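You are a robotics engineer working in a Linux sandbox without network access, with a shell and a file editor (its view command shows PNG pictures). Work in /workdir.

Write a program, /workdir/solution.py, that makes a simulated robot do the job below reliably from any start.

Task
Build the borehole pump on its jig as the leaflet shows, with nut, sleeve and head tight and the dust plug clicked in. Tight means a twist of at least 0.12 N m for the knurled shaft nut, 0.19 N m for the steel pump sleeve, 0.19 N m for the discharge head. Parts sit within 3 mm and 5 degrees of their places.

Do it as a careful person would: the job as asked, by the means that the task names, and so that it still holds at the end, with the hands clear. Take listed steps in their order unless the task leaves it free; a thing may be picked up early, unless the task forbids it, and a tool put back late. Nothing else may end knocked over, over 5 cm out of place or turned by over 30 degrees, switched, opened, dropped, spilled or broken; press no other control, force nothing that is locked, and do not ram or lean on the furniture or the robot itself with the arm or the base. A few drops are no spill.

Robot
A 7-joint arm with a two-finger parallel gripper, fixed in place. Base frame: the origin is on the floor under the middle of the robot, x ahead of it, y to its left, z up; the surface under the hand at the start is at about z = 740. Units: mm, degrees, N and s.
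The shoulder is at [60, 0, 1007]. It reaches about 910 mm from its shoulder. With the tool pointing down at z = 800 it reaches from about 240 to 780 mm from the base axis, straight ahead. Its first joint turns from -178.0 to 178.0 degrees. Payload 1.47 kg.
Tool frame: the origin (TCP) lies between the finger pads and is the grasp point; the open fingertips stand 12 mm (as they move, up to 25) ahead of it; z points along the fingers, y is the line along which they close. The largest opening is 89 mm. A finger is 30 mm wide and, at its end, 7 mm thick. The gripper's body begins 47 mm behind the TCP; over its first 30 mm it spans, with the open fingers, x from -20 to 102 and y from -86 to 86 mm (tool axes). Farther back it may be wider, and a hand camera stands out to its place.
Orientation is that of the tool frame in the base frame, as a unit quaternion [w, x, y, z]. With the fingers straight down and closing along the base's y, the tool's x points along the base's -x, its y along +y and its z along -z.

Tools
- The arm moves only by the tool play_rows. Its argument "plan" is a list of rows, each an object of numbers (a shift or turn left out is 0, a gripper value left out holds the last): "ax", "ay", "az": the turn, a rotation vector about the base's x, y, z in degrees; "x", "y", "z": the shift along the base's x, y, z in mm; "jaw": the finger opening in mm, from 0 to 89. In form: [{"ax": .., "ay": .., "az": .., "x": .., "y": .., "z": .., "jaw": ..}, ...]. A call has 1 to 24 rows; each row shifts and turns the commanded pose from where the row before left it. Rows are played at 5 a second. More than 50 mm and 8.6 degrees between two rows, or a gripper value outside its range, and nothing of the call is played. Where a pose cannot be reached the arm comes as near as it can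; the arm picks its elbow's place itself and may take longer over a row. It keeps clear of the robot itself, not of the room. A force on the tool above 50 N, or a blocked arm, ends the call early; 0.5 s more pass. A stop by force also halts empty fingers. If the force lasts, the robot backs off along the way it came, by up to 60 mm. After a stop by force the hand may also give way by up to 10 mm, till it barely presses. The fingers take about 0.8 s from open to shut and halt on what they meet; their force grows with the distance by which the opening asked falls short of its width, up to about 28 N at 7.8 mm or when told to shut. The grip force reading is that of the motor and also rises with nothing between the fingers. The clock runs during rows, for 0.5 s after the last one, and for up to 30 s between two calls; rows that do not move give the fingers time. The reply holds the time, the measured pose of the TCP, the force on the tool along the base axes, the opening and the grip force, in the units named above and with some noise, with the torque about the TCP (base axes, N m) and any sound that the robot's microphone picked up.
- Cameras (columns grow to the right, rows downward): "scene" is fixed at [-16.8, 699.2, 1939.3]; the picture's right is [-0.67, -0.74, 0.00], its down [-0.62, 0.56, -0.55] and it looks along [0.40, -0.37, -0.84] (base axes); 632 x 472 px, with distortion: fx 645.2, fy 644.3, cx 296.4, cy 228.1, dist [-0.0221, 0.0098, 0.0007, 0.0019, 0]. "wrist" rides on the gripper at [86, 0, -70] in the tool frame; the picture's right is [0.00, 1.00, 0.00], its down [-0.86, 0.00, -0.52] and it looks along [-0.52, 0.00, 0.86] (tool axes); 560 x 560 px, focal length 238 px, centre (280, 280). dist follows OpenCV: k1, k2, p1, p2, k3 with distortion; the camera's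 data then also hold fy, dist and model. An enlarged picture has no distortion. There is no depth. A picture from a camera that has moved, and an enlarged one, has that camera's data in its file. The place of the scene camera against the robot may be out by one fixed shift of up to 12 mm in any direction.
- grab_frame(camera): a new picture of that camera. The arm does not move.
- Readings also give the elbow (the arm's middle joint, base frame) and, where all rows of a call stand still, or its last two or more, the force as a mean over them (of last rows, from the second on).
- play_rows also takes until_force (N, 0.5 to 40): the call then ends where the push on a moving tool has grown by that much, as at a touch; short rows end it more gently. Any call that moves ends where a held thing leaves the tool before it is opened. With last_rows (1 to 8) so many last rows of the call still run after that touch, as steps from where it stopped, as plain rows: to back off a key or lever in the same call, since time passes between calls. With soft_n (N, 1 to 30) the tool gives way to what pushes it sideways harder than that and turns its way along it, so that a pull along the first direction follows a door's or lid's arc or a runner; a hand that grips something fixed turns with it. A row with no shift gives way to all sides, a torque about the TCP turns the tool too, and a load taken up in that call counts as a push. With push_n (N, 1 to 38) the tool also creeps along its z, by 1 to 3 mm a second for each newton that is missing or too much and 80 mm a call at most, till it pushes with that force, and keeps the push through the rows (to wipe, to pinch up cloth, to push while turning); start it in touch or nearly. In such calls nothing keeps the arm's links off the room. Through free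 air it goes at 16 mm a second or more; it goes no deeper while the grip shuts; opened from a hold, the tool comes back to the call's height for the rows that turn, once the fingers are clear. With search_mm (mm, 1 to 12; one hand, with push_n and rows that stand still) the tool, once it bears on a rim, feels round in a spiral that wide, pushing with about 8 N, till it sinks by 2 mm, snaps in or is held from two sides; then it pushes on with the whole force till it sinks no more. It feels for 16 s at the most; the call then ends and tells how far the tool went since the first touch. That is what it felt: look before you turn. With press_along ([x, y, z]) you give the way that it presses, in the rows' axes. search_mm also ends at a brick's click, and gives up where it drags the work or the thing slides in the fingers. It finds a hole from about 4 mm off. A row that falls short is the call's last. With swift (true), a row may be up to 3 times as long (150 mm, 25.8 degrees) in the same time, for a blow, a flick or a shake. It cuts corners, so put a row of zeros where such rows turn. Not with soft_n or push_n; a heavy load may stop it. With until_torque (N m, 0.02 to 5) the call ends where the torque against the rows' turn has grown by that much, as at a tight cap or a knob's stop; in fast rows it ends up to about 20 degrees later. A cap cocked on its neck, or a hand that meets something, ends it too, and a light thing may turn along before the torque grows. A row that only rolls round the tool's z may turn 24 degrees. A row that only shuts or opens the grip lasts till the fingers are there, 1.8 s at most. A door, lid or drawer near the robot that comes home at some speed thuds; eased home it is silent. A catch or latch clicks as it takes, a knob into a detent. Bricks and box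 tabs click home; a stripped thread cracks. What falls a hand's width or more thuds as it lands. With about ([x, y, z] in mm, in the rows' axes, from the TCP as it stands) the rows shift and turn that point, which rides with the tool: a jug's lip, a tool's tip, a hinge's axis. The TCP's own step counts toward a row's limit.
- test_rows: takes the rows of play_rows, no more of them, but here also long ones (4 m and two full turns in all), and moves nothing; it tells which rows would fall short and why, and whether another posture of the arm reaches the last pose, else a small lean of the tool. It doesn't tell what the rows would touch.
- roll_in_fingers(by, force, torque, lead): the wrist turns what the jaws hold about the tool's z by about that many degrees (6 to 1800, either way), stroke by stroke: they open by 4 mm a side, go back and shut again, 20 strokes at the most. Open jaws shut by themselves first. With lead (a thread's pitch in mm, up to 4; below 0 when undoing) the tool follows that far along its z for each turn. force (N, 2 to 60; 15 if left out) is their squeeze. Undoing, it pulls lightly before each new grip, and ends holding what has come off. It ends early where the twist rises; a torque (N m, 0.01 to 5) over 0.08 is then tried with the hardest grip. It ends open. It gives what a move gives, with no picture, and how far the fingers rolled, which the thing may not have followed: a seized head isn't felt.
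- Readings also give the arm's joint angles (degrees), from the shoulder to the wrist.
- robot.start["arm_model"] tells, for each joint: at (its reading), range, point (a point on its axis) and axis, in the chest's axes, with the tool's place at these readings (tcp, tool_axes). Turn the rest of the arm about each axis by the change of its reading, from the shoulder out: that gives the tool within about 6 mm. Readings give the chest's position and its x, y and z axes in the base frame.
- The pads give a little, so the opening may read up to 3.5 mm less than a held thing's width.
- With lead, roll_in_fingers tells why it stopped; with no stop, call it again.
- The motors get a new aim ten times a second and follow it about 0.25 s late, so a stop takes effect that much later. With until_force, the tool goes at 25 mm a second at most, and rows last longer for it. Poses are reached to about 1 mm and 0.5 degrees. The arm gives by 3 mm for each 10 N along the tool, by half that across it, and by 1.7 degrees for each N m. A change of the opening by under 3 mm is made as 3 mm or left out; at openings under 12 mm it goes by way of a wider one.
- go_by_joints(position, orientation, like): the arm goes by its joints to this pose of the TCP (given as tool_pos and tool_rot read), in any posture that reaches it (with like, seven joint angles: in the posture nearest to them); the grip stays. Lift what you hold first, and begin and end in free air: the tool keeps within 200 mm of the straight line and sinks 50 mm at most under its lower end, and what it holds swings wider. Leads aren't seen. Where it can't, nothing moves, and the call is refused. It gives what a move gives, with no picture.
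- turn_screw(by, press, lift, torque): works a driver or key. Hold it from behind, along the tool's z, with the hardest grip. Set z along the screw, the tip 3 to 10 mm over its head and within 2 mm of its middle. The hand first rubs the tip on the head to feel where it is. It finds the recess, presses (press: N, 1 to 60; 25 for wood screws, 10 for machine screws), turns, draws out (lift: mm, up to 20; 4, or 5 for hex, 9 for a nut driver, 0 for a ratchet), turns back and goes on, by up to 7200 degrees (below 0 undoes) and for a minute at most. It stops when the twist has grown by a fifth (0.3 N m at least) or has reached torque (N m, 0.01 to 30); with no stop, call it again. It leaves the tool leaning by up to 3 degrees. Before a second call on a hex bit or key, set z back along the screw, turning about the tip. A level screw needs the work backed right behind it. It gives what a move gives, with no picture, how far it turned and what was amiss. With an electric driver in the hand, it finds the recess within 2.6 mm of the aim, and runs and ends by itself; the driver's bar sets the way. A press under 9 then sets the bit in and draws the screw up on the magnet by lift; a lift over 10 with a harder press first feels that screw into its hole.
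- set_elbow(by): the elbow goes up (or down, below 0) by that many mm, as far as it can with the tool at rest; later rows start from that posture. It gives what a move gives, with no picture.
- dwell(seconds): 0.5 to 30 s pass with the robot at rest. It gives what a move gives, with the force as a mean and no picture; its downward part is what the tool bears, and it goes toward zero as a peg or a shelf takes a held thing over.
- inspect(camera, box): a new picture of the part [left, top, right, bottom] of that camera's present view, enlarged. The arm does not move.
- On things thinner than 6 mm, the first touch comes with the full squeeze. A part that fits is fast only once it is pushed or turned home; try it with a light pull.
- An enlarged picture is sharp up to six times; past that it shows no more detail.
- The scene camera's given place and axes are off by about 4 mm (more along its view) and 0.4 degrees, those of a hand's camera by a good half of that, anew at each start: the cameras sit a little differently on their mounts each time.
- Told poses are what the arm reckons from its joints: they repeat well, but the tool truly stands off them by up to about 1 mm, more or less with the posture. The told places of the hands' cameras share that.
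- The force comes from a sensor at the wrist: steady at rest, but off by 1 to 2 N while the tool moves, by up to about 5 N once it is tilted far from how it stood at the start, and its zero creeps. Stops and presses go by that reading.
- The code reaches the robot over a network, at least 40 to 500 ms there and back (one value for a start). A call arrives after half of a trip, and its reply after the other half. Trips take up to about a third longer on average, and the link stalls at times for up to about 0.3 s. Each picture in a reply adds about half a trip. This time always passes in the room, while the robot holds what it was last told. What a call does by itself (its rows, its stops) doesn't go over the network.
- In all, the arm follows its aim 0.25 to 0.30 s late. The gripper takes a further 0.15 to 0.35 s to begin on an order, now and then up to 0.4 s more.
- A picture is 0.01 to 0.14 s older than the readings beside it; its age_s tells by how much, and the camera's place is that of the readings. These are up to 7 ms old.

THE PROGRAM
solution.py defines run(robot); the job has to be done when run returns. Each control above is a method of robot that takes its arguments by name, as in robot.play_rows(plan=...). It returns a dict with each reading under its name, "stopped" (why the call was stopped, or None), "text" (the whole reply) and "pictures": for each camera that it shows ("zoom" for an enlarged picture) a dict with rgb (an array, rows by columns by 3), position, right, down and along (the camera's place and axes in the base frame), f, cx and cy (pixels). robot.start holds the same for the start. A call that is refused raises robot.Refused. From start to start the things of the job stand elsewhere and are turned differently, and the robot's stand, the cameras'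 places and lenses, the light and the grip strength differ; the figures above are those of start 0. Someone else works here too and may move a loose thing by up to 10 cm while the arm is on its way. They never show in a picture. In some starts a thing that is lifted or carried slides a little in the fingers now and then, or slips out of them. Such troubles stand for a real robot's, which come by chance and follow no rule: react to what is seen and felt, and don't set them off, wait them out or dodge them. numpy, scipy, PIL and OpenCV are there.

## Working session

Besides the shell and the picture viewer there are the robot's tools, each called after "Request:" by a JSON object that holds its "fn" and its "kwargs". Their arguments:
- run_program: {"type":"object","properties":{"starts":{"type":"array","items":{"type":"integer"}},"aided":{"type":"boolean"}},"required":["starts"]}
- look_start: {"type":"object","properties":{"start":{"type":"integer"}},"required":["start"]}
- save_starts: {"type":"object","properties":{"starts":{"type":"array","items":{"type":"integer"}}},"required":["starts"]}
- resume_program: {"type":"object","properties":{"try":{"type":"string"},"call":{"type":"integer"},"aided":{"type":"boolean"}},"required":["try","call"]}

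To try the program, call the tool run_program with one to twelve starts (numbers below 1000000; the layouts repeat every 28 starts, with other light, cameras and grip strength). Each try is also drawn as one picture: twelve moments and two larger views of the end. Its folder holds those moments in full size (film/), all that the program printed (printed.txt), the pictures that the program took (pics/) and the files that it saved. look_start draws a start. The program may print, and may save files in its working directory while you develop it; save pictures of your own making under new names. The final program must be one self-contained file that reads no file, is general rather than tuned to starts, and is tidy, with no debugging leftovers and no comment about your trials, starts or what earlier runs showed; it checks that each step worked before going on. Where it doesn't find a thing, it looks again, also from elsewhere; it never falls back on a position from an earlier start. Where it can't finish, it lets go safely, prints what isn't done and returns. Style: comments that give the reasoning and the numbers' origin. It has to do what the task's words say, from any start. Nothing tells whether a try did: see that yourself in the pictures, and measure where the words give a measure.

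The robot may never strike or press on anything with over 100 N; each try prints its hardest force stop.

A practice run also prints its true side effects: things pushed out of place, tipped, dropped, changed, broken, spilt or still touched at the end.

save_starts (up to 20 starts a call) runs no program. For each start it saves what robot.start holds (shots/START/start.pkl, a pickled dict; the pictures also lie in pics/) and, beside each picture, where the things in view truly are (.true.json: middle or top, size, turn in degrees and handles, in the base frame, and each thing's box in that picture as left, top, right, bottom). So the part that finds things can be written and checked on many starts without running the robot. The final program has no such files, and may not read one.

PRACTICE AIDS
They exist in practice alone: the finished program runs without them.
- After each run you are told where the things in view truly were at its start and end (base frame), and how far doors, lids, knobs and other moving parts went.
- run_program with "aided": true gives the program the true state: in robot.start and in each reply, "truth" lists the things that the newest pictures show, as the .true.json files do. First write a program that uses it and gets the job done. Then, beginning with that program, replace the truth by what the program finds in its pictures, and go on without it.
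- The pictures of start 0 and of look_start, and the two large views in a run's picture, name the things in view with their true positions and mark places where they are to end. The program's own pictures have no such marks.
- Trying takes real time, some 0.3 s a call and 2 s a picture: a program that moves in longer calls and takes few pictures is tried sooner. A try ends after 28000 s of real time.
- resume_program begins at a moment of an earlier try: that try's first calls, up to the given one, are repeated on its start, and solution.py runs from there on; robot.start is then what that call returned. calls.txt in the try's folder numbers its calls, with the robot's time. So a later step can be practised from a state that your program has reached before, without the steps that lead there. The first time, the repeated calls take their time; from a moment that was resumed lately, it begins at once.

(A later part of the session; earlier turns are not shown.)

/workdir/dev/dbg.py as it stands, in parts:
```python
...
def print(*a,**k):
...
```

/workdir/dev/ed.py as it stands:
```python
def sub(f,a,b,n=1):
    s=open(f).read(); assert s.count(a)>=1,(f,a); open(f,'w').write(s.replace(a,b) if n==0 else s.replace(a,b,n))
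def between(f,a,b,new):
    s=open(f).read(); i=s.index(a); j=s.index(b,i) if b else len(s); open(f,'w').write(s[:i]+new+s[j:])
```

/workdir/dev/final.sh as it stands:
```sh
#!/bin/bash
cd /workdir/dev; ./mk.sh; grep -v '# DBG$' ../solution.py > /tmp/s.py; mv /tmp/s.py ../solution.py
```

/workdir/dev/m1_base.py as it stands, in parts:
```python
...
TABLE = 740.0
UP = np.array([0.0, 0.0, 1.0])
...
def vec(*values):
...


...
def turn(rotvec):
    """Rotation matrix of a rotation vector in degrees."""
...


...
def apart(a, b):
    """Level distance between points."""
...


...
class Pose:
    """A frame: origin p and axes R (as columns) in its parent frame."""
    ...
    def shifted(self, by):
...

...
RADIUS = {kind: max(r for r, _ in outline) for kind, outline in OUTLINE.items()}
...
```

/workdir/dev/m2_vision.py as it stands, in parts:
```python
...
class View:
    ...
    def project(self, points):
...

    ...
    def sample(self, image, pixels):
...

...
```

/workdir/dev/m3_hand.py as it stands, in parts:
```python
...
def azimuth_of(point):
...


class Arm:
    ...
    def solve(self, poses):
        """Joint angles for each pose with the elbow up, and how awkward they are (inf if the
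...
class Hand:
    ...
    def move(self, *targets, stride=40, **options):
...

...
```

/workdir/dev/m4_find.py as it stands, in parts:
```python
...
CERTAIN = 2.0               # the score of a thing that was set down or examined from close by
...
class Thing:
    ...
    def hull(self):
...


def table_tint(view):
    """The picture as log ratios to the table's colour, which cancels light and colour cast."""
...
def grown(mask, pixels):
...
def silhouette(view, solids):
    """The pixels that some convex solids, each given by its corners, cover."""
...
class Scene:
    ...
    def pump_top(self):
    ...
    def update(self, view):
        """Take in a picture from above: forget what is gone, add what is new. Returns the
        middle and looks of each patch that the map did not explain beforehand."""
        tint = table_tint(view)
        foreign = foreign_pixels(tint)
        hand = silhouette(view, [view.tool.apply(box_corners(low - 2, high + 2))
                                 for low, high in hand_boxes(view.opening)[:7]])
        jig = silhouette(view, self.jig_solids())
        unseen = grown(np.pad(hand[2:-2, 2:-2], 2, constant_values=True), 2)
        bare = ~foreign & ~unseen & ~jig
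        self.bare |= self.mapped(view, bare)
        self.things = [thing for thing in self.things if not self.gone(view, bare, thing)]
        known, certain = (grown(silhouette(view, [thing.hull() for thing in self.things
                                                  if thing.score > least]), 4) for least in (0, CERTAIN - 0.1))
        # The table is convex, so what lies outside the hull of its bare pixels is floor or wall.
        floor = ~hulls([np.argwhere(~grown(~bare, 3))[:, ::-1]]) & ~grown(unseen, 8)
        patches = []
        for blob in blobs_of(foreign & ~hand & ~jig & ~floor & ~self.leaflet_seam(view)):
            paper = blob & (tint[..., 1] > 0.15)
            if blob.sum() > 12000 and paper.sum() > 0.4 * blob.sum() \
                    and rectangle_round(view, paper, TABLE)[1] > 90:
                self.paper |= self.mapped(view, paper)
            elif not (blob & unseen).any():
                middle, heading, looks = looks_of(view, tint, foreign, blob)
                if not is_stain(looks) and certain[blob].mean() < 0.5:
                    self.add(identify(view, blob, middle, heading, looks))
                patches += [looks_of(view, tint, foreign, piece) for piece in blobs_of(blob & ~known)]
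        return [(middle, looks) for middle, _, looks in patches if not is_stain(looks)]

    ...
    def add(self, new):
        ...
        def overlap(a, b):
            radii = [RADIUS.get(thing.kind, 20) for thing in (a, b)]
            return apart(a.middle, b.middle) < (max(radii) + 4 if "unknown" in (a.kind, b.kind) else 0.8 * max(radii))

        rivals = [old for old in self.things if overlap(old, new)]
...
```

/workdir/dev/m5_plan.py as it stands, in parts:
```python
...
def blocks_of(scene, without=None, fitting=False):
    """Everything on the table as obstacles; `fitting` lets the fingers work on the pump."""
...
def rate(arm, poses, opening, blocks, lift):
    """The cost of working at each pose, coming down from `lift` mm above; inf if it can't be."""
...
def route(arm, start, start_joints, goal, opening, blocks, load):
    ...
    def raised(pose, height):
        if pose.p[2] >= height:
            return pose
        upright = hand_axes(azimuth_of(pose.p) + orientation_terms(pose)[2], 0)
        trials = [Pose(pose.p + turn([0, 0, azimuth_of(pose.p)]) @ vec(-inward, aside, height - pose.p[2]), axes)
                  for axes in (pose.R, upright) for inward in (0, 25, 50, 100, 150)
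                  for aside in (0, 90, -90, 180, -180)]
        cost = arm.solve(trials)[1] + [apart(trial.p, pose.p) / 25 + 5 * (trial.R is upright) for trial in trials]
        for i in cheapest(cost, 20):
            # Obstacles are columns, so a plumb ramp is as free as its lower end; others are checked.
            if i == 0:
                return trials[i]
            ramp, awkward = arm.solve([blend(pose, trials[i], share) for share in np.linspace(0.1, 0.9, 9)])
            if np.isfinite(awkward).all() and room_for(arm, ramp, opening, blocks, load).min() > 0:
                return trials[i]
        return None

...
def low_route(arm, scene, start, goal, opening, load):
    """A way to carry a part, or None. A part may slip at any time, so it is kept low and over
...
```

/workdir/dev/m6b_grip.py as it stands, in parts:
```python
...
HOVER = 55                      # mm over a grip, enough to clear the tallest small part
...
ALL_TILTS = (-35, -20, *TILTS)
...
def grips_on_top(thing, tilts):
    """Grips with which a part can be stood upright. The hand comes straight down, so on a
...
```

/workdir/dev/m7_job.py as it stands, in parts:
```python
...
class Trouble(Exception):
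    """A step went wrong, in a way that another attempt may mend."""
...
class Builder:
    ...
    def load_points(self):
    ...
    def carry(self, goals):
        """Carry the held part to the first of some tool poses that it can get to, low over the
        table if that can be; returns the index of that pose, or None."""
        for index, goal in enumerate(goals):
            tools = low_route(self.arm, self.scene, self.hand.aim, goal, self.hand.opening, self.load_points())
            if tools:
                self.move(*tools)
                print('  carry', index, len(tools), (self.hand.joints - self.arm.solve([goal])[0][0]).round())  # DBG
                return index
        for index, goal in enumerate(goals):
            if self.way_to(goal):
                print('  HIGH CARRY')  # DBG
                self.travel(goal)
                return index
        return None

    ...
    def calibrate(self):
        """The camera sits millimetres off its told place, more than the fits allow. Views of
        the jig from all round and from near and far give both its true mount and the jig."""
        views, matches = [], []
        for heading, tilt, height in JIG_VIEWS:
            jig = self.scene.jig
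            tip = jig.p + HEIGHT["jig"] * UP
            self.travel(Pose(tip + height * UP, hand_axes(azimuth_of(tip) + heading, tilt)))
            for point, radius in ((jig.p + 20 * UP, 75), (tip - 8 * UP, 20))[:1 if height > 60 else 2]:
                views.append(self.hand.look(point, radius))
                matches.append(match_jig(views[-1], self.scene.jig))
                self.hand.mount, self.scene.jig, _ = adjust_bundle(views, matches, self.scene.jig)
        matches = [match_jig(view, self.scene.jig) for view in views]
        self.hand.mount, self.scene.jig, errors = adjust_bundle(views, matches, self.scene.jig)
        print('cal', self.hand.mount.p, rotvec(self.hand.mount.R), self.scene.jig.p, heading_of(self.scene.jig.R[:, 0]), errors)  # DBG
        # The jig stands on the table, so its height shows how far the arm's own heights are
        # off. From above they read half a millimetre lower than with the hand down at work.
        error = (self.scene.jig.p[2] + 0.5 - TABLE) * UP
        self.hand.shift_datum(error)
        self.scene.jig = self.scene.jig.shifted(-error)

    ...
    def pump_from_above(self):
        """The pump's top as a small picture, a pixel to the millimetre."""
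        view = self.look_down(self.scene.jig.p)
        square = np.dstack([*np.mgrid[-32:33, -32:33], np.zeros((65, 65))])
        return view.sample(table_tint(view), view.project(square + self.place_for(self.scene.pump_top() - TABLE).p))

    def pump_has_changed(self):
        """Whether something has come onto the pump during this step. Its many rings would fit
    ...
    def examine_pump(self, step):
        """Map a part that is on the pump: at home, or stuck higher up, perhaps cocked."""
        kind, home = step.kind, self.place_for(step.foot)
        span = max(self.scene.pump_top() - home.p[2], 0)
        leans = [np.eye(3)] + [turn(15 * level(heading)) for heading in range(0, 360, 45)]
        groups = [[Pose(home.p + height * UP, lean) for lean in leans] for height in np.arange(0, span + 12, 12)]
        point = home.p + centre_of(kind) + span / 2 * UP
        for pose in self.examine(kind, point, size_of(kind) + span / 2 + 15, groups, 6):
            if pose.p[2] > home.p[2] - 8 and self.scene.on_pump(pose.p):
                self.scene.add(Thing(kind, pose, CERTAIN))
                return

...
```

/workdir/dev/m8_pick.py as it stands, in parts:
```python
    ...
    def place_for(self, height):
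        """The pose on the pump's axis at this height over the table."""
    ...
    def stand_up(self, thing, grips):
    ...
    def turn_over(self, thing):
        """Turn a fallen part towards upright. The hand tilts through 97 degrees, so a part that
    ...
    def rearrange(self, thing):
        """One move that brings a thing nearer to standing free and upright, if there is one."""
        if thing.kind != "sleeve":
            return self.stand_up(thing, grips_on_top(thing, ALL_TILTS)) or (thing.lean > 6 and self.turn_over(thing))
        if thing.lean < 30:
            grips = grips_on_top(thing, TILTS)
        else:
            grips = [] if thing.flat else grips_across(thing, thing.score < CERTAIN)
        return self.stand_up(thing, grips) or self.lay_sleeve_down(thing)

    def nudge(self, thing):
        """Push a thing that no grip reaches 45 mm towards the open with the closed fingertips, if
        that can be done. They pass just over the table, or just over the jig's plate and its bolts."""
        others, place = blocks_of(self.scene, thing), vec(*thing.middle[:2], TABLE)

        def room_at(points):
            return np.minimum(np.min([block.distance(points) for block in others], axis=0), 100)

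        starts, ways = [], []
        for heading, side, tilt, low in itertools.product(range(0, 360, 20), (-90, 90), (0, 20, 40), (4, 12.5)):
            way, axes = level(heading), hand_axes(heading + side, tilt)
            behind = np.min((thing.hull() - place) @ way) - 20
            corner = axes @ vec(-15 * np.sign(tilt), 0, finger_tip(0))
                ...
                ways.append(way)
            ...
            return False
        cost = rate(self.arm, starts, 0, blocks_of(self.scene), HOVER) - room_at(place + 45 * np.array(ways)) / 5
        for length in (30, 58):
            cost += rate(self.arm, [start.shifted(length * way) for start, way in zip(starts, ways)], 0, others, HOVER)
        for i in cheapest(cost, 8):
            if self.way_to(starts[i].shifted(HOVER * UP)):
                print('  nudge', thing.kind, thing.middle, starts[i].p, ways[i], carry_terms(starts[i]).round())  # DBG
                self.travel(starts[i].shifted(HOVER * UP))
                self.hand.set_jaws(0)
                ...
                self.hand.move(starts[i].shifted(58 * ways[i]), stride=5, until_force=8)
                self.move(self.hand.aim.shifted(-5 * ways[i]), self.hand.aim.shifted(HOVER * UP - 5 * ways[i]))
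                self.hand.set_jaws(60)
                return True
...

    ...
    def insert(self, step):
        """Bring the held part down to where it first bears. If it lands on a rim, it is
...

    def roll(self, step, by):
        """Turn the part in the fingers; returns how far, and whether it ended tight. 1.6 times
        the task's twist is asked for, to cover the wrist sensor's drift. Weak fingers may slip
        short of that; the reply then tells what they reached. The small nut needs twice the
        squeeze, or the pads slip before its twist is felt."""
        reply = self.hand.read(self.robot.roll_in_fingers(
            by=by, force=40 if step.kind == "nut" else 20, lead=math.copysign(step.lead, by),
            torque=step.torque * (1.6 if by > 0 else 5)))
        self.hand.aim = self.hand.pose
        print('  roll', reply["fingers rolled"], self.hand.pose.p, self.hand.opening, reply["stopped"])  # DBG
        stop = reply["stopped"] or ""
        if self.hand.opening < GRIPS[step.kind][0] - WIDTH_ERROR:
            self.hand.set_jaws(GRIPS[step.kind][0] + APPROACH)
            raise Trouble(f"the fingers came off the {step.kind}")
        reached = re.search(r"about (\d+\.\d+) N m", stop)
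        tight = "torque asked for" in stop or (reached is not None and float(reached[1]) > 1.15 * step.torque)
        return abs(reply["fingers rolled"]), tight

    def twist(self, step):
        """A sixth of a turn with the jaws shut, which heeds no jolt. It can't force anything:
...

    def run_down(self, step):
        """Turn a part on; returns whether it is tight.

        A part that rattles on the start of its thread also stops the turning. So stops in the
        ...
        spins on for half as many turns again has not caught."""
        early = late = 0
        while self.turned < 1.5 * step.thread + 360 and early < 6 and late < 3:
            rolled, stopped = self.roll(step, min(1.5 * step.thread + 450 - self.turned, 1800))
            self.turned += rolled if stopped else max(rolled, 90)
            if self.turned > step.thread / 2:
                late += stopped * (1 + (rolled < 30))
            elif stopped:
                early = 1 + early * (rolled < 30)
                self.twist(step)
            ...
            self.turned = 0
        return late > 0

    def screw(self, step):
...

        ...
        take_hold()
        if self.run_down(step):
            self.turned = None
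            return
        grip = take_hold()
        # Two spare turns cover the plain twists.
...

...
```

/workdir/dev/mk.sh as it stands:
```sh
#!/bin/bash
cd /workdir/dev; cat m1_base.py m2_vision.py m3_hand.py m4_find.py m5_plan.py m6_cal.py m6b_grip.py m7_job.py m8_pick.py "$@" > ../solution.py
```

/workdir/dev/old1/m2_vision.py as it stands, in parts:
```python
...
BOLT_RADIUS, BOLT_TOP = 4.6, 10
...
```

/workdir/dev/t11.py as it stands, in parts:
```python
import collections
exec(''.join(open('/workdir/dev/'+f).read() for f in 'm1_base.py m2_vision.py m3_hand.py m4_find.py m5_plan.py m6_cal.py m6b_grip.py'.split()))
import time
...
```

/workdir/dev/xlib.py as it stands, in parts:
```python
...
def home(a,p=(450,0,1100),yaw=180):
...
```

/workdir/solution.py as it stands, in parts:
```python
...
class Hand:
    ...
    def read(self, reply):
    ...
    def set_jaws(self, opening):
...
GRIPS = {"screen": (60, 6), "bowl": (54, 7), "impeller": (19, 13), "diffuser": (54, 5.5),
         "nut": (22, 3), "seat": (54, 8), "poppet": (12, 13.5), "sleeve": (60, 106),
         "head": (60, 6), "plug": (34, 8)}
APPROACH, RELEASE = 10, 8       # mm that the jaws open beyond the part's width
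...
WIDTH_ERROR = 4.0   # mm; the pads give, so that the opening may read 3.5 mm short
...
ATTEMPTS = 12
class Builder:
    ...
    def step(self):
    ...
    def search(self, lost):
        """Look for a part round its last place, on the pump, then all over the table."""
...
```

```bash
cd /workdir/dev; cp -r /workdir/dev /tmp/dev_backup_0150; cat > /tmp/e.py <<'EOF'
import sys; sys.path.insert(0,'/workdir/dev')
from ed import *
sub('m4_find.py','''        known, certain = (grown(silhouette(view, [thing.hull() for thing in self.things
                                                  if thing.score > least]), 4) for least in (0, CERTAIN - 0.1))
''','''        known, certain = (
            grown(silhouette(view, [thing.hull() for thing in self.things if thing.score > least]), 4)
            for least in (0, CERTAIN - 0.1))
''')
sub('m4_find.py','''            radii = [RADIUS.get(thing.kind, 20) for thing in (a, b)]
            return apart(a.middle, b.middle) < (max(radii) + 4 if "unknown" in (a.kind, b.kind) else 0.8 * max(radii))
''','''            radius = max(RADIUS.get(thing.kind, 20) for thing in (a, b))
            return apart(a.middle, b.middle) < (radius + 4 if "unknown" in (a.kind, b.kind) else 0.8 * radius)
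''')
sub('m5_plan.py','''        trials = [Pose(pose.p + turn([0, 0, azimuth_of(pose.p)]) @ vec(-inward, aside, height - pose.p[2]), axes)
                  for axes in (pose.R, upright) for inward in (0, 25, 50, 100, 150)
                  for aside in (0, 90, -90, 180, -180)]
        cost = arm.solve(trials)[1] + [apart(trial.p, pose.p) / 25 + 5 * (trial.R is upright) for trial in trials]
''','''        outward = turn([0, 0, azimuth_of(pose.p)])
        trials = [Pose(pose.p + outward @ vec(-inward, aside, height - pose.p[2]), axes)
                  for axes in (pose.R, upright) for inward in (0, 25, 50, 100, 150)
                  for aside in (0, 90, -90, 180, -180)]
        detours = [apart(trial.p, pose.p) / 25 + 5 * (trial.R is upright) for trial in trials]
        cost = arm.solve(trials)[1] + detours
''')
sub('m7_job.py','''            tools = low_route(self.arm, self.scene, self.hand.aim, goal, self.hand.opening, self.load_points())
''','''            tools = low_route(self.arm, self.scene, self.hand.aim, goal, self.hand.opening,
                              self.load_points())
''')
sub('m7_job.py','''        square = np.dstack([*np.mgrid[-32:33, -32:33], np.zeros((65, 65))])
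        return view.sample(table_tint(view), view.project(square + self.place_for(self.scene.pump_top() - TABLE).p))
''','''        square = np.dstack([*np.mgrid[-32:33, -32:33], np.zeros((65, 65))])
        top = vec(*self.scene.jig.p[:2], self.scene.pump_top())
        return view.sample(table_tint(view), view.project(top + square))
''')
sub('m7_job.py','''        groups = [[Pose(home.p + height * UP, lean) for lean in leans] for height in np.arange(0, span + 12, 12)]
''','''        groups = [[Pose(home.p + height * UP, lean) for lean in leans]
                  for height in np.arange(0, span + 12, 12)]
''')
sub('m7_job.py','''        # The jig stands on the table, so its height shows''','''        # Views that all lie on the right edges agree as well as the arm's poses do, to 0.3 mm.
        if np.median(errors) > 0.7:
            raise Trouble("the views of the jig do not agree")
        # The jig stands on the table, so its height shows''')
sub('m8_pick.py','''            return self.stand_up(thing, grips_on_top(thing, ALL_TILTS)) or (thing.lean > 6 and self.turn_over(thing))
''','''            return self.stand_up(thing, grips_on_top(thing, ALL_TILTS)) \\
                or (thing.lean > 6 and self.turn_over(thing))
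''')
sub('m8_pick.py','''        for heading, side, tilt, low in itertools.product(range(0, 360, 20), (-90, 90), (0, 20, 40), (4, 12.5)):
''','''        for heading, side, tilt, low in itertools.product(range(0, 360, 20), (-90, 90), (0, 20, 40),
                                                          (4, BOLT_TOP + 2.5)):
''')
sub('m8_pick.py','''        cost = rate(self.arm, starts, 0, blocks_of(self.scene), HOVER) - room_at(place + 45 * np.array(ways)) / 5
        for length in (30, 58):
            cost += rate(self.arm, [start.shifted(length * way) for start, way in zip(starts, ways)], 0, others, HOVER)
''','''        cost = rate(self.arm, starts, 0, blocks_of(self.scene), HOVER)
        cost -= room_at(place + 45 * np.array(ways)) / 5
        # The fingertips start 13 mm short of the thing, so their stroke is 58 mm.
        for length in (30, 58):
            passing = [start.shifted(length * way) for start, way in zip(starts, ways)]
            cost += rate(self.arm, passing, 0, others, HOVER)
''')
sub('m8_pick.py','''                self.move(self.hand.aim.shifted(-5 * ways[i]), self.hand.aim.shifted(HOVER * UP - 5 * ways[i]))
''','''                clear = self.hand.aim.shifted(-5 * ways[i])
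                self.move(clear, clear.shifted(HOVER * UP))
''')
EOF
python3 /tmp/e.py; grep -n "except (Trouble" -A4 m8_pick.py; tail -3 m2_vision.py | cat -A | cut -c1-80; head -3 m3_hand.py; sed -n 575,600p m8_pick.py; sed -n 140,152p m8_pick.py
```

```text
553:            except (Trouble, self.robot.Refused) as trouble:
554-                print('TROUBLE', self.robot.n, trouble)  # DBG
555-                if attempt == ATTEMPTS:
556-                    raise
557-
                pose, score = polish(pictures, kind, pose, freedoms, others)$
            results.append((pose, score))$
    return sorted(results, key=lambda result: -result[1])$
# --------------------------------------------------------------------------------------
# The arm and the hand
# --------------------------------------------------------------------------------------
            if self.held:
                self.lift()
                self.put_aside()
        if self.held:
            self.put_back()
        with suppress(*troubles):
            self.back_off()
            self.look_down(self.survey_points()[0])


def run(robot):
    robot = Counting(robot)  # DBG
    builder = Builder(robot)
    try:
        builder.prepare()
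        builder.assemble()
        print("The pump is built: nut, sleeve and head are tight, and the plug has clicked in.")
        print('DONE'); say('DONE')  # DBG
    except Exception as trouble:
        print('FAILED', traceback.format_exc()); say('FAILED', repr(trouble)[:80])  # DBG
        left = ", ".join(step.kind for step in STEPS[len(builder.scene.fitted):])
        print(f"Giving up, because {trouble}. Not fitted: {left}.")
    builder.retire()
        for sags, most, enough in (((-3, 0, 3, 6, 9), 12, 1), ((0, 6), 90, SEEN + 0.1)):
            if score < enough:
                moved = [Pose(pads - sag * UP, turn(pitch * y)) * pose.shifted(-pads)
                         for sag in sags for pitch in range(-most, most + 1, 6)]
                far, far_score = fit_part(view, kind, moved, freedoms, 9, others)
                if far_score > score + 0.04:
                    fitted, score = far, far_score
        dbg(view, kind, fitted, 'held', score, far_score, fitted.p - pose.p, rotvec(fitted.R @ pose.R.T))  # DBG
        if score > SEEN:
            # The spin only matters on the shaft; on the table the jaws are to stay level.
            self.held = replace(self.held, tool=tool,
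                                part=fitted if self.scene.on_pump(pose.p) else fitted.spun_like(pose))
        return score > SEEN
```

```bash
cd /workdir/dev; cat > /tmp/e.py <<'EOF'
import sys; sys.path.insert(0,'/workdir/dev')
from ed import *
s=open('m2_vision.py').read(); open('m2_vision.py','w').write(s.rstrip('\n')+'\n\n\n')
sub('m8_pick.py','''                print('TROUBLE', self.robot.n, trouble)  # DBG
                if attempt == ATTEMPTS:
                    raise
''','''                print('TROUBLE', self.robot.n, trouble)  # DBG
                if attempt == ATTEMPTS:
                    raise
                print(f"Trying again, because {trouble}.")
''')
EOF
python3 /tmp/e.py; ./final.sh; cd ..; awk 'length>110 {print FNR": "length}' solution.py; python3 -m py_compile solution.py; python3 -m pyflakes solution.py 2>&1 | head; python3 - <<'EOF'
import re
s=open('/workdir/solution.py').read()
print(len(re.findall(r'\n\n\n\n',s)), [s[:m.start()].count('\n') for m in re.finditer(r'[^\n]\n# ---------.*\n# [A-Z]',s)], [s[:m.start()].count('\n') for m in re.finditer(r'\n\n\n +\S',s)])
print(re.findall(r'(?i).{30}(?:\btrial runs?\b|\bstarts?\b \d|debug|earlier run|\btry \d).{20}',s))
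EOF
wc -l solution.py; rm -rf __pycache__
```

```text
python3.13: No module named pyflakes
0 [] []
[]
2239 solution.py
```

Request:
{"fn": "run_program", "kwargs": {"starts": [113,115,118,122]}}

```text
start 113: the program ran to its end; ended at 1480 s after 602 calls; force stops 0; side effects: none; picture: runs/059_start113/film.png
truly, at the start (base frame, mm): suction screen middle [870.0, -152.0, 749.0], turned -10.0 degrees; stage bowl middle [494.0, 46.0, 749.0], turned 113.0 degrees; stage impeller middle [607.0, 304.0, 752.0], turned -60.0 degrees; stage diffuser middle [712.0, 42.0, 747.0], turned -23.0 degrees; stage bowl middle [746.0, 125.0, 749.0], turned -178.0 degrees; stage impeller middle [499.0, 325.0, 752.0], turned 25.0 degrees; stage diffuser middle [416.0, 296.0, 747.0], turned 69.0 degrees; stage bowl middle [763.0, 491.0, 749.0], turned -118.0 degrees; stage impeller middle [298.0, 403.0, 752.0], turned -46.0 degrees; stage diffuser middle [683.0, 351.0, 747.0], turned 94.0 degrees; stage bowl middle [395.0, 155.0, 749.0], turned 62.0 degrees; stage impeller middle [623.0, 223.0, 752.0], turned 23.0 degrees; stage diffuser middle [667.0, 524.0, 747.0], turned -123.0 degrees; valve seat middle [498.0, -171.0, 755.0], turned -136.0 degrees; valve poppet middle [758.0, -44.0, 752.0], turned -73.0 degrees; knurled shaft nut middle [539.0, 171.0, 746.0], turned 82.0 degrees
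truly, at the end (base frame, mm): suction screen middle [595.0, 51.0, 763.0], turned 60.0 degrees; steel pump sleeve middle [595.0, 50.0, 839.0], turned -90.0 degrees; discharge head middle [595.0, 50.0, 922.0], turned 12.0 degrees; red dust plug middle [595.0, 50.0, 943.0], turned 43.0 degrees
Trying again, because the diffuser slipped out of the fingers.
The pump is built: nut, sleeve and head are tight, and the plug has clicked in.

start 115: the program ran to its end; ended at 1494 s after 676 calls; force stops 0; side effects: none; picture: runs/059_start115/film.png
truly, at the start (base frame, mm): suction screen middle [501.0, 0.0, 749.0], turned -2.0 degrees; stage bowl middle [676.0, 267.0, 749.0], turned 93.0 degrees; stage impeller middle [763.0, 48.0, 752.0], turned 113.0 degrees; stage diffuser middle [673.0, 381.0, 747.0], turned -91.0 degrees; stage bowl middle [314.0, 504.0, 749.0], turned -124.0 degrees; stage impeller middle [454.0, 297.0, 752.0], turned 132.0 degrees; stage diffuser middle [488.0, 142.0, 747.0], turned 166.0 degrees; stage bowl middle [420.0, 382.0, 749.0], turned 29.0 degrees; stage impeller middle [615.0, 493.0, 752.0], turned -135.0 degrees; stage diffuser middle [585.0, 268.0, 747.0], turned -37.0 degrees; stage bowl middle [697.0, 548.0, 749.0], turned 89.0 degrees; stage impeller middle [505.0, 642.0, 752.0], turned 120.0 degrees; stage diffuser middle [593.0, 398.0, 747.0], turned 120.0 degrees; valve seat middle [610.0, -52.0, 755.0], turned -3.0 degrees; valve poppet middle [458.0, 224.0, 752.0], turned -74.0 degrees; knurled shaft nut middle [704.0, 172.0, 746.0], turned -112.0 degrees
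truly, at the end (base frame, mm): suction screen middle [596.0, 151.0, 763.0], turned -2.0 degrees; steel pump sleeve middle [595.0, 150.0, 839.0], turned 72.0 degrees; discharge head middle [595.0, 150.0, 922.0], turned 76.0 degrees; red dust plug middle [595.0, 150.0, 943.0], turned -32.0 degrees
Trying again, because the diffuser slipped out of the fingers.
Trying again, because the sleeve was upside down.
The pump is built: nut, sleeve and head are tight, and the plug has clicked in.

start 118: the program ran to its end; ended at 1663 s after 686 calls; force stops 0; side effects: none; picture: runs/059_start118/film.png
truly, at the start (base frame, mm): suction screen middle [695.0, -489.0, 749.0], turned 139.0 degrees; stage bowl middle [618.0, 192.0, 749.0], turned 86.0 degrees; stage impeller middle [358.0, -72.0, 752.0], turned -170.0 degrees; stage diffuser middle [390.0, 68.0, 747.0], turned 49.0 degrees; stage bowl middle [516.0, 269.0, 749.0], turned 153.0 degrees; stage impeller middle [360.0, 270.0, 752.0], turned 161.0 degrees; stage diffuser middle [492.0, 80.0, 747.0], turned -124.0 degrees; stage bowl middle [528.0, 366.0, 749.0], turned -25.0 degrees; stage impeller middle [679.0, -46.0, 752.0], turned 148.0 degrees; stage diffuser middle [737.0, 229.0, 747.0], turned -33.0 degrees; stage bowl middle [519.0, 454.0, 749.0], turned -76.0 degrees; stage impeller middle [600.0, 278.0, 752.0], turned -76.0 degrees; stage diffuser middle [689.0, 324.0, 747.0], turned 157.0 degrees; valve seat middle [446.0, -330.0, 755.0], turned 114.0 degrees; valve poppet middle [421.0, -107.0, 752.0], turned -19.0 degrees; knurled shaft nut middle [686.0, -179.0, 746.0], turned -90.0 degrees
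truly, at the end (base frame, mm): suction screen middle [594.0, -51.0, 763.0], turned 69.0 degrees; steel pump sleeve middle [595.0, -50.0, 839.0], turned 67.0 degrees; discharge head middle [595.0, -50.0, 922.0], turned 95.0 degrees; red dust plug middle [595.0, -50.0, 943.0], turned -18.0 degrees; leaflet middle [931.0, 64.0, 873.0], turned -100.0 degrees
Trying again, because the sleeve did not run down its thread.
Trying again, because the sleeve was upside down.
The pump is built: nut, sleeve and head are tight, and the plug has clicked in.

start 122: the program ran to its end; ended at 1404 s after 631 calls; force stops 0; side effects: none; picture: runs/059_start122/film.png
truly, at the start (base frame, mm): suction screen middle [654.0, -239.0, 749.0], turned -66.0 degrees; stage bowl middle [348.0, 112.0, 749.0], turned -23.0 degrees; stage impeller middle [585.0, -60.0, 752.0], turned 52.0 degrees; stage diffuser middle [850.0, -283.0, 747.0], turned 63.0 degrees; stage bowl middle [536.0, 71.0, 749.0], turned -71.0 degrees; stage impeller middle [661.0, 354.0, 752.0], turned 110.0 degrees; stage diffuser middle [700.0, 94.0, 747.0], turned 176.0 degrees; stage bowl middle [444.0, 185.0, 749.0], turned -2.0 degrees; stage impeller middle [644.0, 192.0, 752.0], turned -64.0 degrees; stage diffuser middle [369.0, 274.0, 747.0], turned -83.0 degrees; stage bowl middle [515.0, 273.0, 749.0], turned 27.0 degrees; stage impeller middle [748.0, 187.0, 752.0], turned -170.0 degrees; stage diffuser middle [776.0, 283.0, 747.0], turned -89.0 degrees; valve seat middle [583.0, -589.0, 755.0], turned -81.0 degrees; valve poppet middle [467.0, -181.0, 752.0], turned 79.0 degrees; knurled shaft nut middle [439.0, -350.0, 746.0], turned -8.0 degrees
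truly, at the end (base frame, mm): suction screen middle [595.0, -150.0, 763.0], turned -74.0 degrees; steel pump sleeve middle [595.0, -150.0, 839.0], turned -89.0 degrees; discharge head middle [595.0, -150.0, 922.0], turned 102.0 degrees; red dust plug middle [595.0, -150.0, 943.0], turned 24.0 degrees; leaflet middle [932.0, 68.0, 873.0], turned -89.0 degrees
Trying again, because the head slipped out of the fingers.
The pump is built: nut, sleeve and head are tight, and the plug has clicked in.
```

```bash
cd /workdir; md5sum solution.py; wc -l solution.py; ls runs | tail -5; ls runs/059_start118 runs/059_start118/film | head -30
```

```text
403375509f3f728cc5ed5e459dad00cb  solution.py
2239 solution.py
058_start97
059_start113
059_start115
059_start118
059_start122
runs/059_start118:
calls.txt
film
film.png
pics
printed.txt
solution.py

runs/059_start118/film:
00_0s.png
01_49s.png
02_85s.png
03_149s.png
04_218s.png
05_337s.png
06_467s.png
07_722s.png
08_877s.png
09_1128s.png
10_1348s.png
11_1663s.png
```

View /workdir/runs/059_start118/film.png

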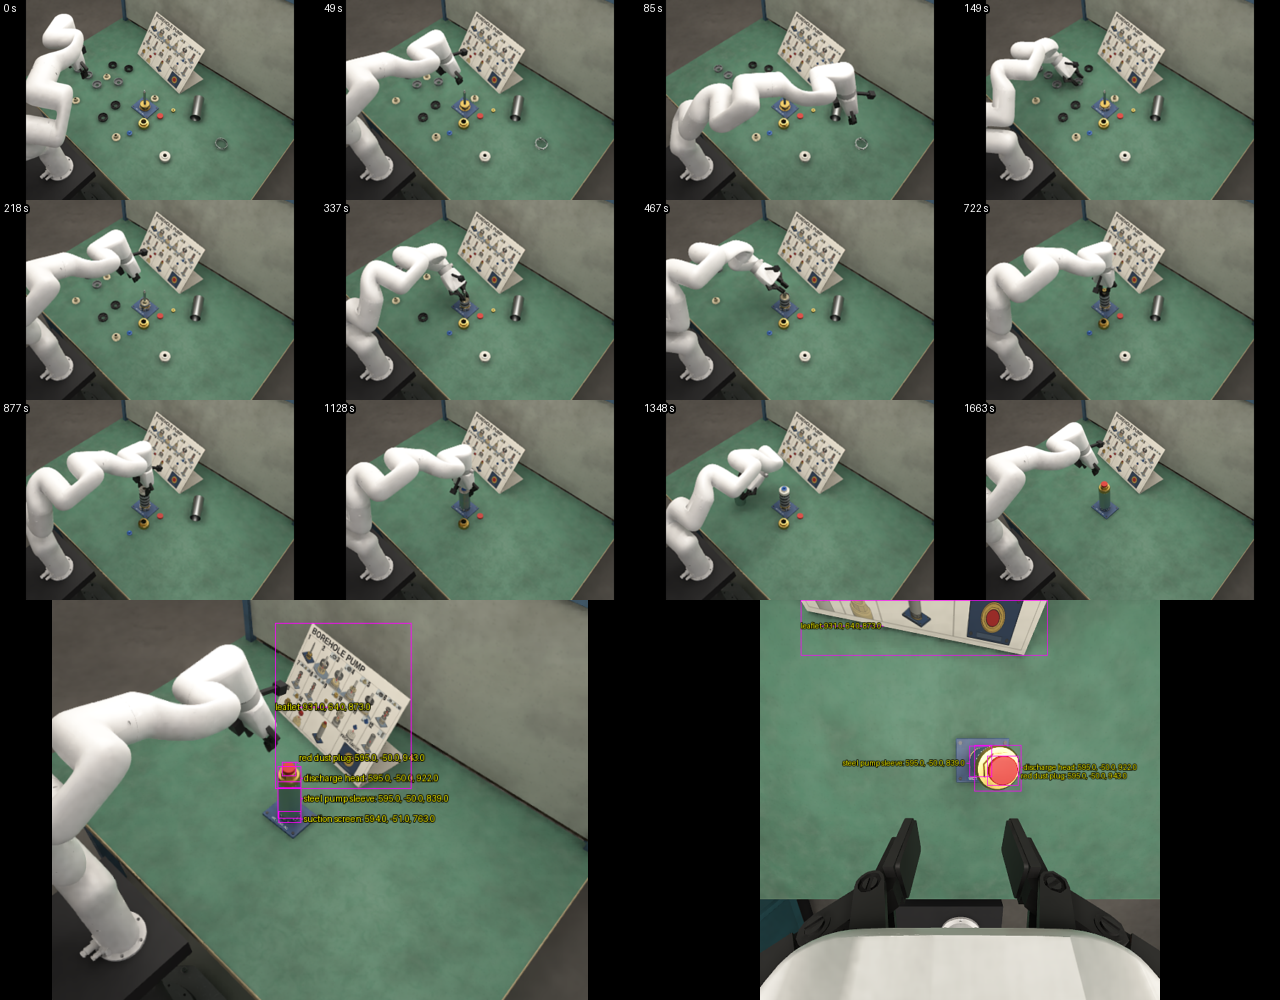

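```bash
cd /workdir/runs; head -3 059_start118/calls.txt | cut -c1-250; grep -n "roll_in" 059_start118/calls.txt | cut -c1-260 | head -40
```

```text
1 2.0 s go_by_joints
2 4.5 s go_by_joints
3 4.7 s inspect
408:408 721.7 s roll_in_fingers
409:409 784.5 s roll_in_fingers
410:410 832.5 s roll_in_fingers
411:411 846.8 s roll_in_fingers
507:507 1063.0 s roll_in_fingers
508:508 1127.5 s roll_in_fingers
509:509 1151.6 s roll_in_fingers
512:512 1164.8 s roll_in_fingers
513:513 1212.5 s roll_in_fingers
617:617 1411.7 s roll_in_fingers
622:622 1493.2 s roll_in_fingers
623:623 1505.2 s roll_in_fingers
648:648 1599.1 s roll_in_fingers
649:649 1611.2 s roll_in_fingers
```

```bash
cd /workdir/dev; grep -h "  roll " ../runs/051_*/log.txt | sed -E 's/^ *roll +[-0-9.]+ +\[[^]]*\] +[0-9.]+ //' | sed -E 's/[0-9]+\.[0-9]+/#/g' | sort | uniq -c | sort -rn | cut -c1-260 | head; cat > /tmp/e.py <<'EOF'
import sys; sys.path.insert(0,'/workdir/dev')
from ed import *
between('m8_pick.py','    def roll(self, step, by):','    def twist(self, step):','''    def roll(self, step, by):
        """Turn the part in the fingers; returns how far, and the twist that stopped it (or 0).
        1.6 times the task's twist is asked for, to cover the wrist sensor's drift. Weak fingers
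        may slip short of that; the reply then tells what they reached. The small nut needs twice
        the squeeze, or the pads slip before its twist is felt."""
        asked = step.torque * (1.6 if by > 0 else 5)
        reply = self.hand.read(self.robot.roll_in_fingers(
            by=by, force=40 if step.kind == "nut" else 20, lead=math.copysign(step.lead, by), torque=asked))
        print('  roll', reply["fingers rolled"], self.hand.pose.p, self.hand.opening, reply["stopped"])  # DBG
        self.hand.aim = self.hand.pose
        stop = reply["stopped"] or ""
        if self.hand.opening < GRIPS[step.kind][0] - WIDTH_ERROR:
            self.hand.set_jaws(GRIPS[step.kind][0] + APPROACH)
            raise Trouble(f"the fingers came off the {step.kind}")
        told = re.search(r"about (\\d+\\.\\d+) N m", stop)
        reached = asked if "torque asked for" in stop else float(told[1]) if told else 0.0
        return abs(reply["fingers rolled"]), reached

''')
sub('m8_pick.py','''        """Turn a part on; returns whether it is tight.
''','''        """Turn a part on; returns the twist at which it is tight, or 0.
''')
sub('m8_pick.py','''        early = late = 0
''','''        early = late = tight = 0
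''')
sub('m8_pick.py','''            rolled, stopped = self.roll(step, min(1.5 * step.thread + 450 - self.turned, 1800))
''','''            rolled, reached = self.roll(step, min(1.5 * step.thread + 450 - self.turned, 1800))
            stopped = reached > 1.15 * step.torque
''')
sub('m8_pick.py','''                late += stopped * (1 + (rolled < 30))
''','''                late += stopped * (1 + (rolled < 30))
                tight = reached if stopped else tight
''')
sub('m8_pick.py','''        return late > 0
''','''        return tight
''')
sub('m8_pick.py','''        if self.run_down(step):
            self.turned = None
            return
''','''        tight = self.run_down(step)
        if tight:
            print(f"The {step.kind} is tight at {tight:.2f} N m.")
            self.turned = None
            return
''')
EOF
python3 /tmp/e.py; ./final.sh; cd ..; awk 'length>110 {print FNR": "length}' solution.py; python3 -m py_compile solution.py; rm -rf __pycache__; diff runs/059_start118/solution.py solution.py
```

```text
     56 the twist at the wrist rose to the torque asked for
     19 None
      3 it turns too hard, or the strokes slip, at about # N m
      1 the grip shut on nothing
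2059,2062c2059,2063
<         """Turn the part in the fingers; returns how far, and whether it ended tight. 1.6 times
<         the task's twist is asked for, to cover the wrist sensor's drift. Weak fingers may slip
<         short of that; the reply then tells what they reached. The small nut needs twice the
<         squeeze, or the pads slip before its twist is felt."""
---
>         """Turn the part in the fingers; returns how far, and the twist that stopped it (or 0).
>         1.6 times the task's twist is asked for, to cover the wrist sensor's drift. Weak fingers
>         may slip short of that; the reply then tells what they reached. The small nut needs twice
>         the squeeze, or the pads slip before its twist is felt."""
>         asked = step.torque * (1.6 if by > 0 else 5)
2064,2065c2065
<             by=by, force=40 if step.kind == "nut" else 20, lead=math.copysign(step.lead, by),
<             torque=step.torque * (1.6 if by > 0 else 5)))
---
>             by=by, force=40 if step.kind == "nut" else 20, lead=math.copysign(step.lead, by), torque=asked))
2071,2073c2071,2073
<         reached = re.search(r"about (\d+\.\d+) N m", stop)
<         tight = "torque asked for" in stop or (reached is not None and float(reached[1]) > 1.15 * step.torque)
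<         return abs(reply["fingers rolled"]), tight
---
>         told = re.search(r"about (\d+\.\d+) N m", stop)
>         reached = asked if "torque asked for" in stop else float(told[1]) if told else 0.0
>         return abs(reply["fingers rolled"]), reached
2085c2085
<         """Turn a part on; returns whether it is tight.
---
>         """Turn a part on; returns the twist at which it is tight, or 0.
2091c2091
<         early = late = 0
---
>         early = late = tight = 0
2093c2093,2094
<             rolled, stopped = self.roll(step, min(1.5 * step.thread + 450 - self.turned, 1800))
---
>             rolled, reached = self.roll(step, min(1.5 * step.thread + 450 - self.turned, 1800))
>             stopped = reached > 1.15 * step.torque
2096a2098
>                 tight = reached if stopped else tight
2102c2104
<         return late > 0
---
>         return tight
2117c2119,2121
<         if self.run_down(step):
---
>         tight = self.run_down(step)
>         if tight:
>             print(f"The {step.kind} is tight at {tight:.2f} N m.")
```

Request:
{"fn": "run_program", "kwargs": {"starts": [116,124]}}

```text
start 116: the program ran to its end; ended at 1734 s after 775 calls; force stops 0; side effects: none; picture: runs/060_start116/film.png
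truly, at the start (base frame, mm): suction screen middle [479.0, -10.0, 749.0], turned 125.0 degrees; stage bowl middle [597.0, 370.0, 749.0], turned 0.0 degrees; stage impeller middle [544.0, -153.0, 752.0], turned 56.0 degrees; stage diffuser middle [687.0, -31.0, 747.0], turned -144.0 degrees; stage bowl middle [464.0, 161.0, 749.0], turned 152.0 degrees; stage impeller middle [493.0, 408.0, 752.0], turned -101.0 degrees; stage diffuser middle [610.0, 70.0, 747.0], turned -5.0 degrees; stage bowl middle [319.0, 225.0, 749.0], turned -76.0 degrees; stage impeller middle [741.0, 87.0, 752.0], turned 16.0 degrees; stage diffuser middle [604.0, 257.0, 747.0], turned 0.0 degrees; stage bowl middle [419.0, 292.0, 749.0], turned 6.0 degrees; stage impeller middle [668.0, 181.0, 752.0], turned -118.0 degrees; stage diffuser middle [684.0, 344.0, 747.0], turned 51.0 degrees; valve seat middle [778.0, -247.0, 755.0], turned 79.0 degrees; valve poppet middle [689.0, -172.0, 752.0], turned -144.0 degrees; knurled shaft nut middle [666.0, -464.0, 746.0], turned 129.0 degrees
truly, at the end (base frame, mm): suction screen middle [595.0, -50.0, 763.0], turned 127.0 degrees; steel pump sleeve middle [595.0, -50.0, 839.0], turned 125.0 degrees; discharge head middle [595.0, -50.0, 922.0], turned 51.0 degrees; red dust plug middle [595.0, -50.0, 943.0], turned -59.0 degrees; leaflet middle [898.0, 105.0, 873.0], turned -91.0 degrees
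Trying again, because the bowl slipped out of the fingers.
Trying again, because the bowl slipped out of the fingers.
Trying again, because the bowl is not where it was.
The nut is tight at 0.19 N m.
Trying again, because the sleeve was upside down.
The sleeve is tight at 0.30 N m.
The head is tight at 0.30 N m.
The pump is built: nut, sleeve and head are tight, and the plug has clicked in.

start 124: the program ran to its end; ended at 2306 s after 768 calls; force stops 0; side effects: none; picture: runs/060_start124/film.png
truly, at the start (base frame, mm): suction screen middle [615.0, -461.0, 749.0], turned -47.0 degrees; stage bowl middle [556.0, 73.0, 749.0], turned 93.0 degrees; stage impeller middle [758.0, -102.0, 752.0], turned -152.0 degrees; stage diffuser middle [515.0, -55.0, 747.0], turned -67.0 degrees; stage bowl middle [595.0, 213.0, 749.0], turned -149.0 degrees; stage impeller middle [711.0, 93.0, 752.0], turned 49.0 degrees; stage diffuser middle [299.0, 117.0, 747.0], turned 66.0 degrees; stage bowl middle [560.0, 302.0, 749.0], turned -180.0 degrees; stage impeller middle [632.0, 122.0, 752.0], turned -136.0 degrees; stage diffuser middle [686.0, 301.0, 747.0], turned -161.0 degrees; stage bowl middle [382.0, 4.0, 749.0], turned 83.0 degrees; stage impeller middle [539.0, 425.0, 752.0], turned 121.0 degrees; stage diffuser middle [724.0, 402.0, 747.0], turned 52.0 degrees; valve seat middle [526.0, -319.0, 755.0], turned 159.0 degrees; valve poppet middle [349.0, -160.0, 752.0], turned -108.0 degrees; knurled shaft nut middle [387.0, -363.0, 746.0], turned -4.0 degrees
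truly, at the end (base frame, mm): suction screen middle [596.0, -50.0, 763.0], turned -108.0 degrees; steel pump sleeve middle [595.0, -50.0, 839.0], turned -176.0 degrees; discharge head middle [595.0, -50.0, 922.0], turned 139.0 degrees; red dust plug middle [595.0, -50.0, 943.0], turned -166.0 degrees; leaflet middle [909.0, 122.0, 873.0], turned -90.0 degrees
The nut is tight at 0.19 N m.
Trying again, because the sleeve did not run down its thread.
Trying again, because the sleeve slipped out of the fingers.
Trying again, because the sleeve did not run down its thread.
Trying again, because the sleeve slipped out of the fingers.
Trying again, because the sleeve slipped out of the fingers.
Trying again, because the sleeve is not where it was.
The sleeve is tight at 0.30 N m.
The head is tight at 0.30 N m.
The pump is built: nut, sleeve and head are tight, and the plug has clicked in.
```

```bash
cd /workdir/runs; awk '{print $1, $2, $4}' 060_start124/calls.txt | awk '$1>440' | grep -n -E "roll_in|dwell" | awk -F: '{print $2}' | tr '\n' ';'; echo; ls 060_start124/film; ls 060_start124/pics | wc -l; ls 060_start124/pics | tail -150 | grep png | tr '\n' ' ' | cut -c1-1500; cat ../dev/rs.sh
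```

```text
454 1106.3 dwell;478 1151.0 dwell;499 1197.0 dwell;503 1268.5 roll_in_fingers;504 1332.2 roll_in_fingers;505 1359.2 roll_in_fingers;508 1430.9 roll_in_fingers;511 1437.7 dwell;547 1579.2 roll_in_fingers;548 1642.5 roll_in_fingers;549 1669.5 roll_in_fingers;552 1739.6 roll_in_fingers;561 1764.1 dwell;576 1789.0 dwell;605 1842.8 dwell;664 1959.1 dwell;684 2004.3 dwell;688 2010.7 dwell;692 2017.4 dwell;696 2024.7 dwell;700 2104.5 roll_in_fingers;701 2117.3 roll_in_fingers;724 2160.3 dwell;728 2225.1 roll_in_fingers;729 2238.2 roll_in_fingers;751 2279.4 dwell;
00_0s.png
01_52s.png
02_114s.png
03_186s.png
04_295s.png
05_457s.png
06_702s.png
07_928s.png
08_1142s.png
09_1431s.png
10_1929s.png
11_2306s.png
378
442_zoom.png 445_zoom.png 451_zoom.png 471_zoom.png 473_zoom.png 477_zoom.png 480_zoom.png 484_zoom.png 491_zoom.png 494_zoom.png 497_zoom.png 501_zoom.png 505_zoom.png 509_zoom.png 516_zoom.png 519_zoom.png 521_zoom.png 526_zoom.png 529_zoom.png 534_zoom.png 543_zoom.png 547_zoom.png 550_zoom.png 554_zoom.png 580_zoom.png 582_zoom.png 585_zoom.png 587_zoom.png 590_zoom.png 593_zoom.png 597_zoom.png 603_zoom.png 624_zoom.png 633_zoom.png 637_zoom.png 640_zoom.png 647_zoom.png 651_zoom.png 655_zoom.png 659_zoom.png 662_zoom.png 665_zoom.png 669_zoom.png 677_zoom.png 679_zoom.png 682_zoom.png 684_zoom.png 687_zoom.png 691_zoom.png 694_zoom.png 696_zoom.png 698_zoom.png 702_zoom.png 706_zoom.png 712_zoom.png 716_zoom.png 721_zoom.png 724_zoom.png 729_zoom.png 738_zoom.png 742_zoom.png 745_zoom.png 749_zoom.png 776_zoom.png 778_zoom.png 782_zoom.png 786_zoom.png 791_zoom.png 804_zoom.png 806_zoom.png 811_zoom.png 814_zoom.png 819_zoom.png 834_zoom.png 838_zoom.png 
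#!/bin/bash
# summary of the logs of run number $1
for d in /workdir/runs/$(printf %03d $1)_*; do echo "== $(basename $d) $(grep CK $d/log.txt | tail -1) $(grep -E '^(DONE|FAILED)' $d/log.txt | cut -c1-6) high=$(grep -c 'HIGH CARRY' $d/log.txt)"; grep -E "TROUBLE|!!" $d/log.txt | grep -vE "torque asked|snap" | cut -c1-${2:-130} | head -${3:-12}; grep Counter $d/log.txt | grep unknown;  grep -A99 FAILED $d/log.txt | tail -3 | cut -c1-150; done
```

```bash
cd /workdir/dev; cp ../solution.py /tmp/final_060.py; ./mk.sh dbg.py; cat dbg.py | head -60
```

```text
import pickle,time,collections,traceback
np.set_printoptions(precision=2, suppress=True, linewidth=170)
NDBG=[0]
import builtins
say=builtins.print
def print(*a,**k):
    with open('log.txt','a') as f: builtins.print(*a,file=f,**k)
def dbg(v,kind,pose,tag,*a,others=()):
    NDBG[0]+=1
    im=(255*(v.rgb[:,:,::-1]/255.)**.7).astype(np.uint8).copy()
    _,P,T=visible_edges(v,kind,pose,others)
    if len(P):
      for u in v.project(pose.apply(P)): cv2.circle(im,(int(u[0]*16),int(u[1]*16)),20,(255,0,255),-1,cv2.LINE_AA,4)
    cv2.putText(im,'%d %s %s'%(NDBG[0],kind,tag),(5,25),0,.9,(0,255,255),2)
    cv2.imwrite('d%03d.jpg'%NDBG[0],im)
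    print('  #%d'%NDBG[0],kind,tag,*[round(x,2) if isinstance(x,float) else x for x in a])
class Counting:
    def __init__(s,r): s.r=r; s.n=0; s.start=r.start; s.Refused=r.Refused
    def __getattr__(s,k):
        f=getattr(s.r,k)
        def g(**a):
            out=f(**a); s.n+=1; return out
        return g
def plain(o):
    if isinstance(o,(Pose,Thing,Scene,Arm,Grip)): return ('O',type(o).__name__,{k:plain(v) for k,v in o.__dict__.items() if k!='cells'})
    if isinstance(o,(list,tuple)): return ('L',type(o).__name__,[plain(v) for v in o])
    return o
def unplain(o):
    if isinstance(o,tuple) and o[0]=='O':
        c=globals()[o[1]]; x=Scene() if c is Scene else c.__new__(c); x.__dict__.update({k:unplain(v) for k,v in o[2].items()}); return x
    if isinstance(o,tuple): return {'list':list,'tuple':tuple}[o[1]](unplain(v) for v in o[2])
    return o
def save(b,name):
    pickle.dump(plain((b.arm,b.scene,b.held,b.hand.mount,b.hand.aim,b.hand.datum)),open('ck_%s.pkl'%name,'wb')); print('CK',name,'call',b.robot.n,'t',b.hand.reply['t'])
def load(robot,path):
    b=Builder.__new__(Builder); b.robot=Counting(robot); b.hand=Hand(b.robot); b.missing=None; b.tried=[]; b.turned=None; b.before=None
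    c=unplain(pickle.load(open(path,'rb'))); b.arm,b.scene,b.held,b.hand.mount=c[:4]
    if len(c)>5: b.hand.shift_datum(c[5])
    b.hand.aim=c[4]; return b

def guarded(f):
    import traceback
    try: f(); print('DONE'); say('DONE')
    except Exception as e: print('FAILED',traceback.format_exc()); say('FAILED',repr(e)[:80])
FORCE_UNDO={}
```

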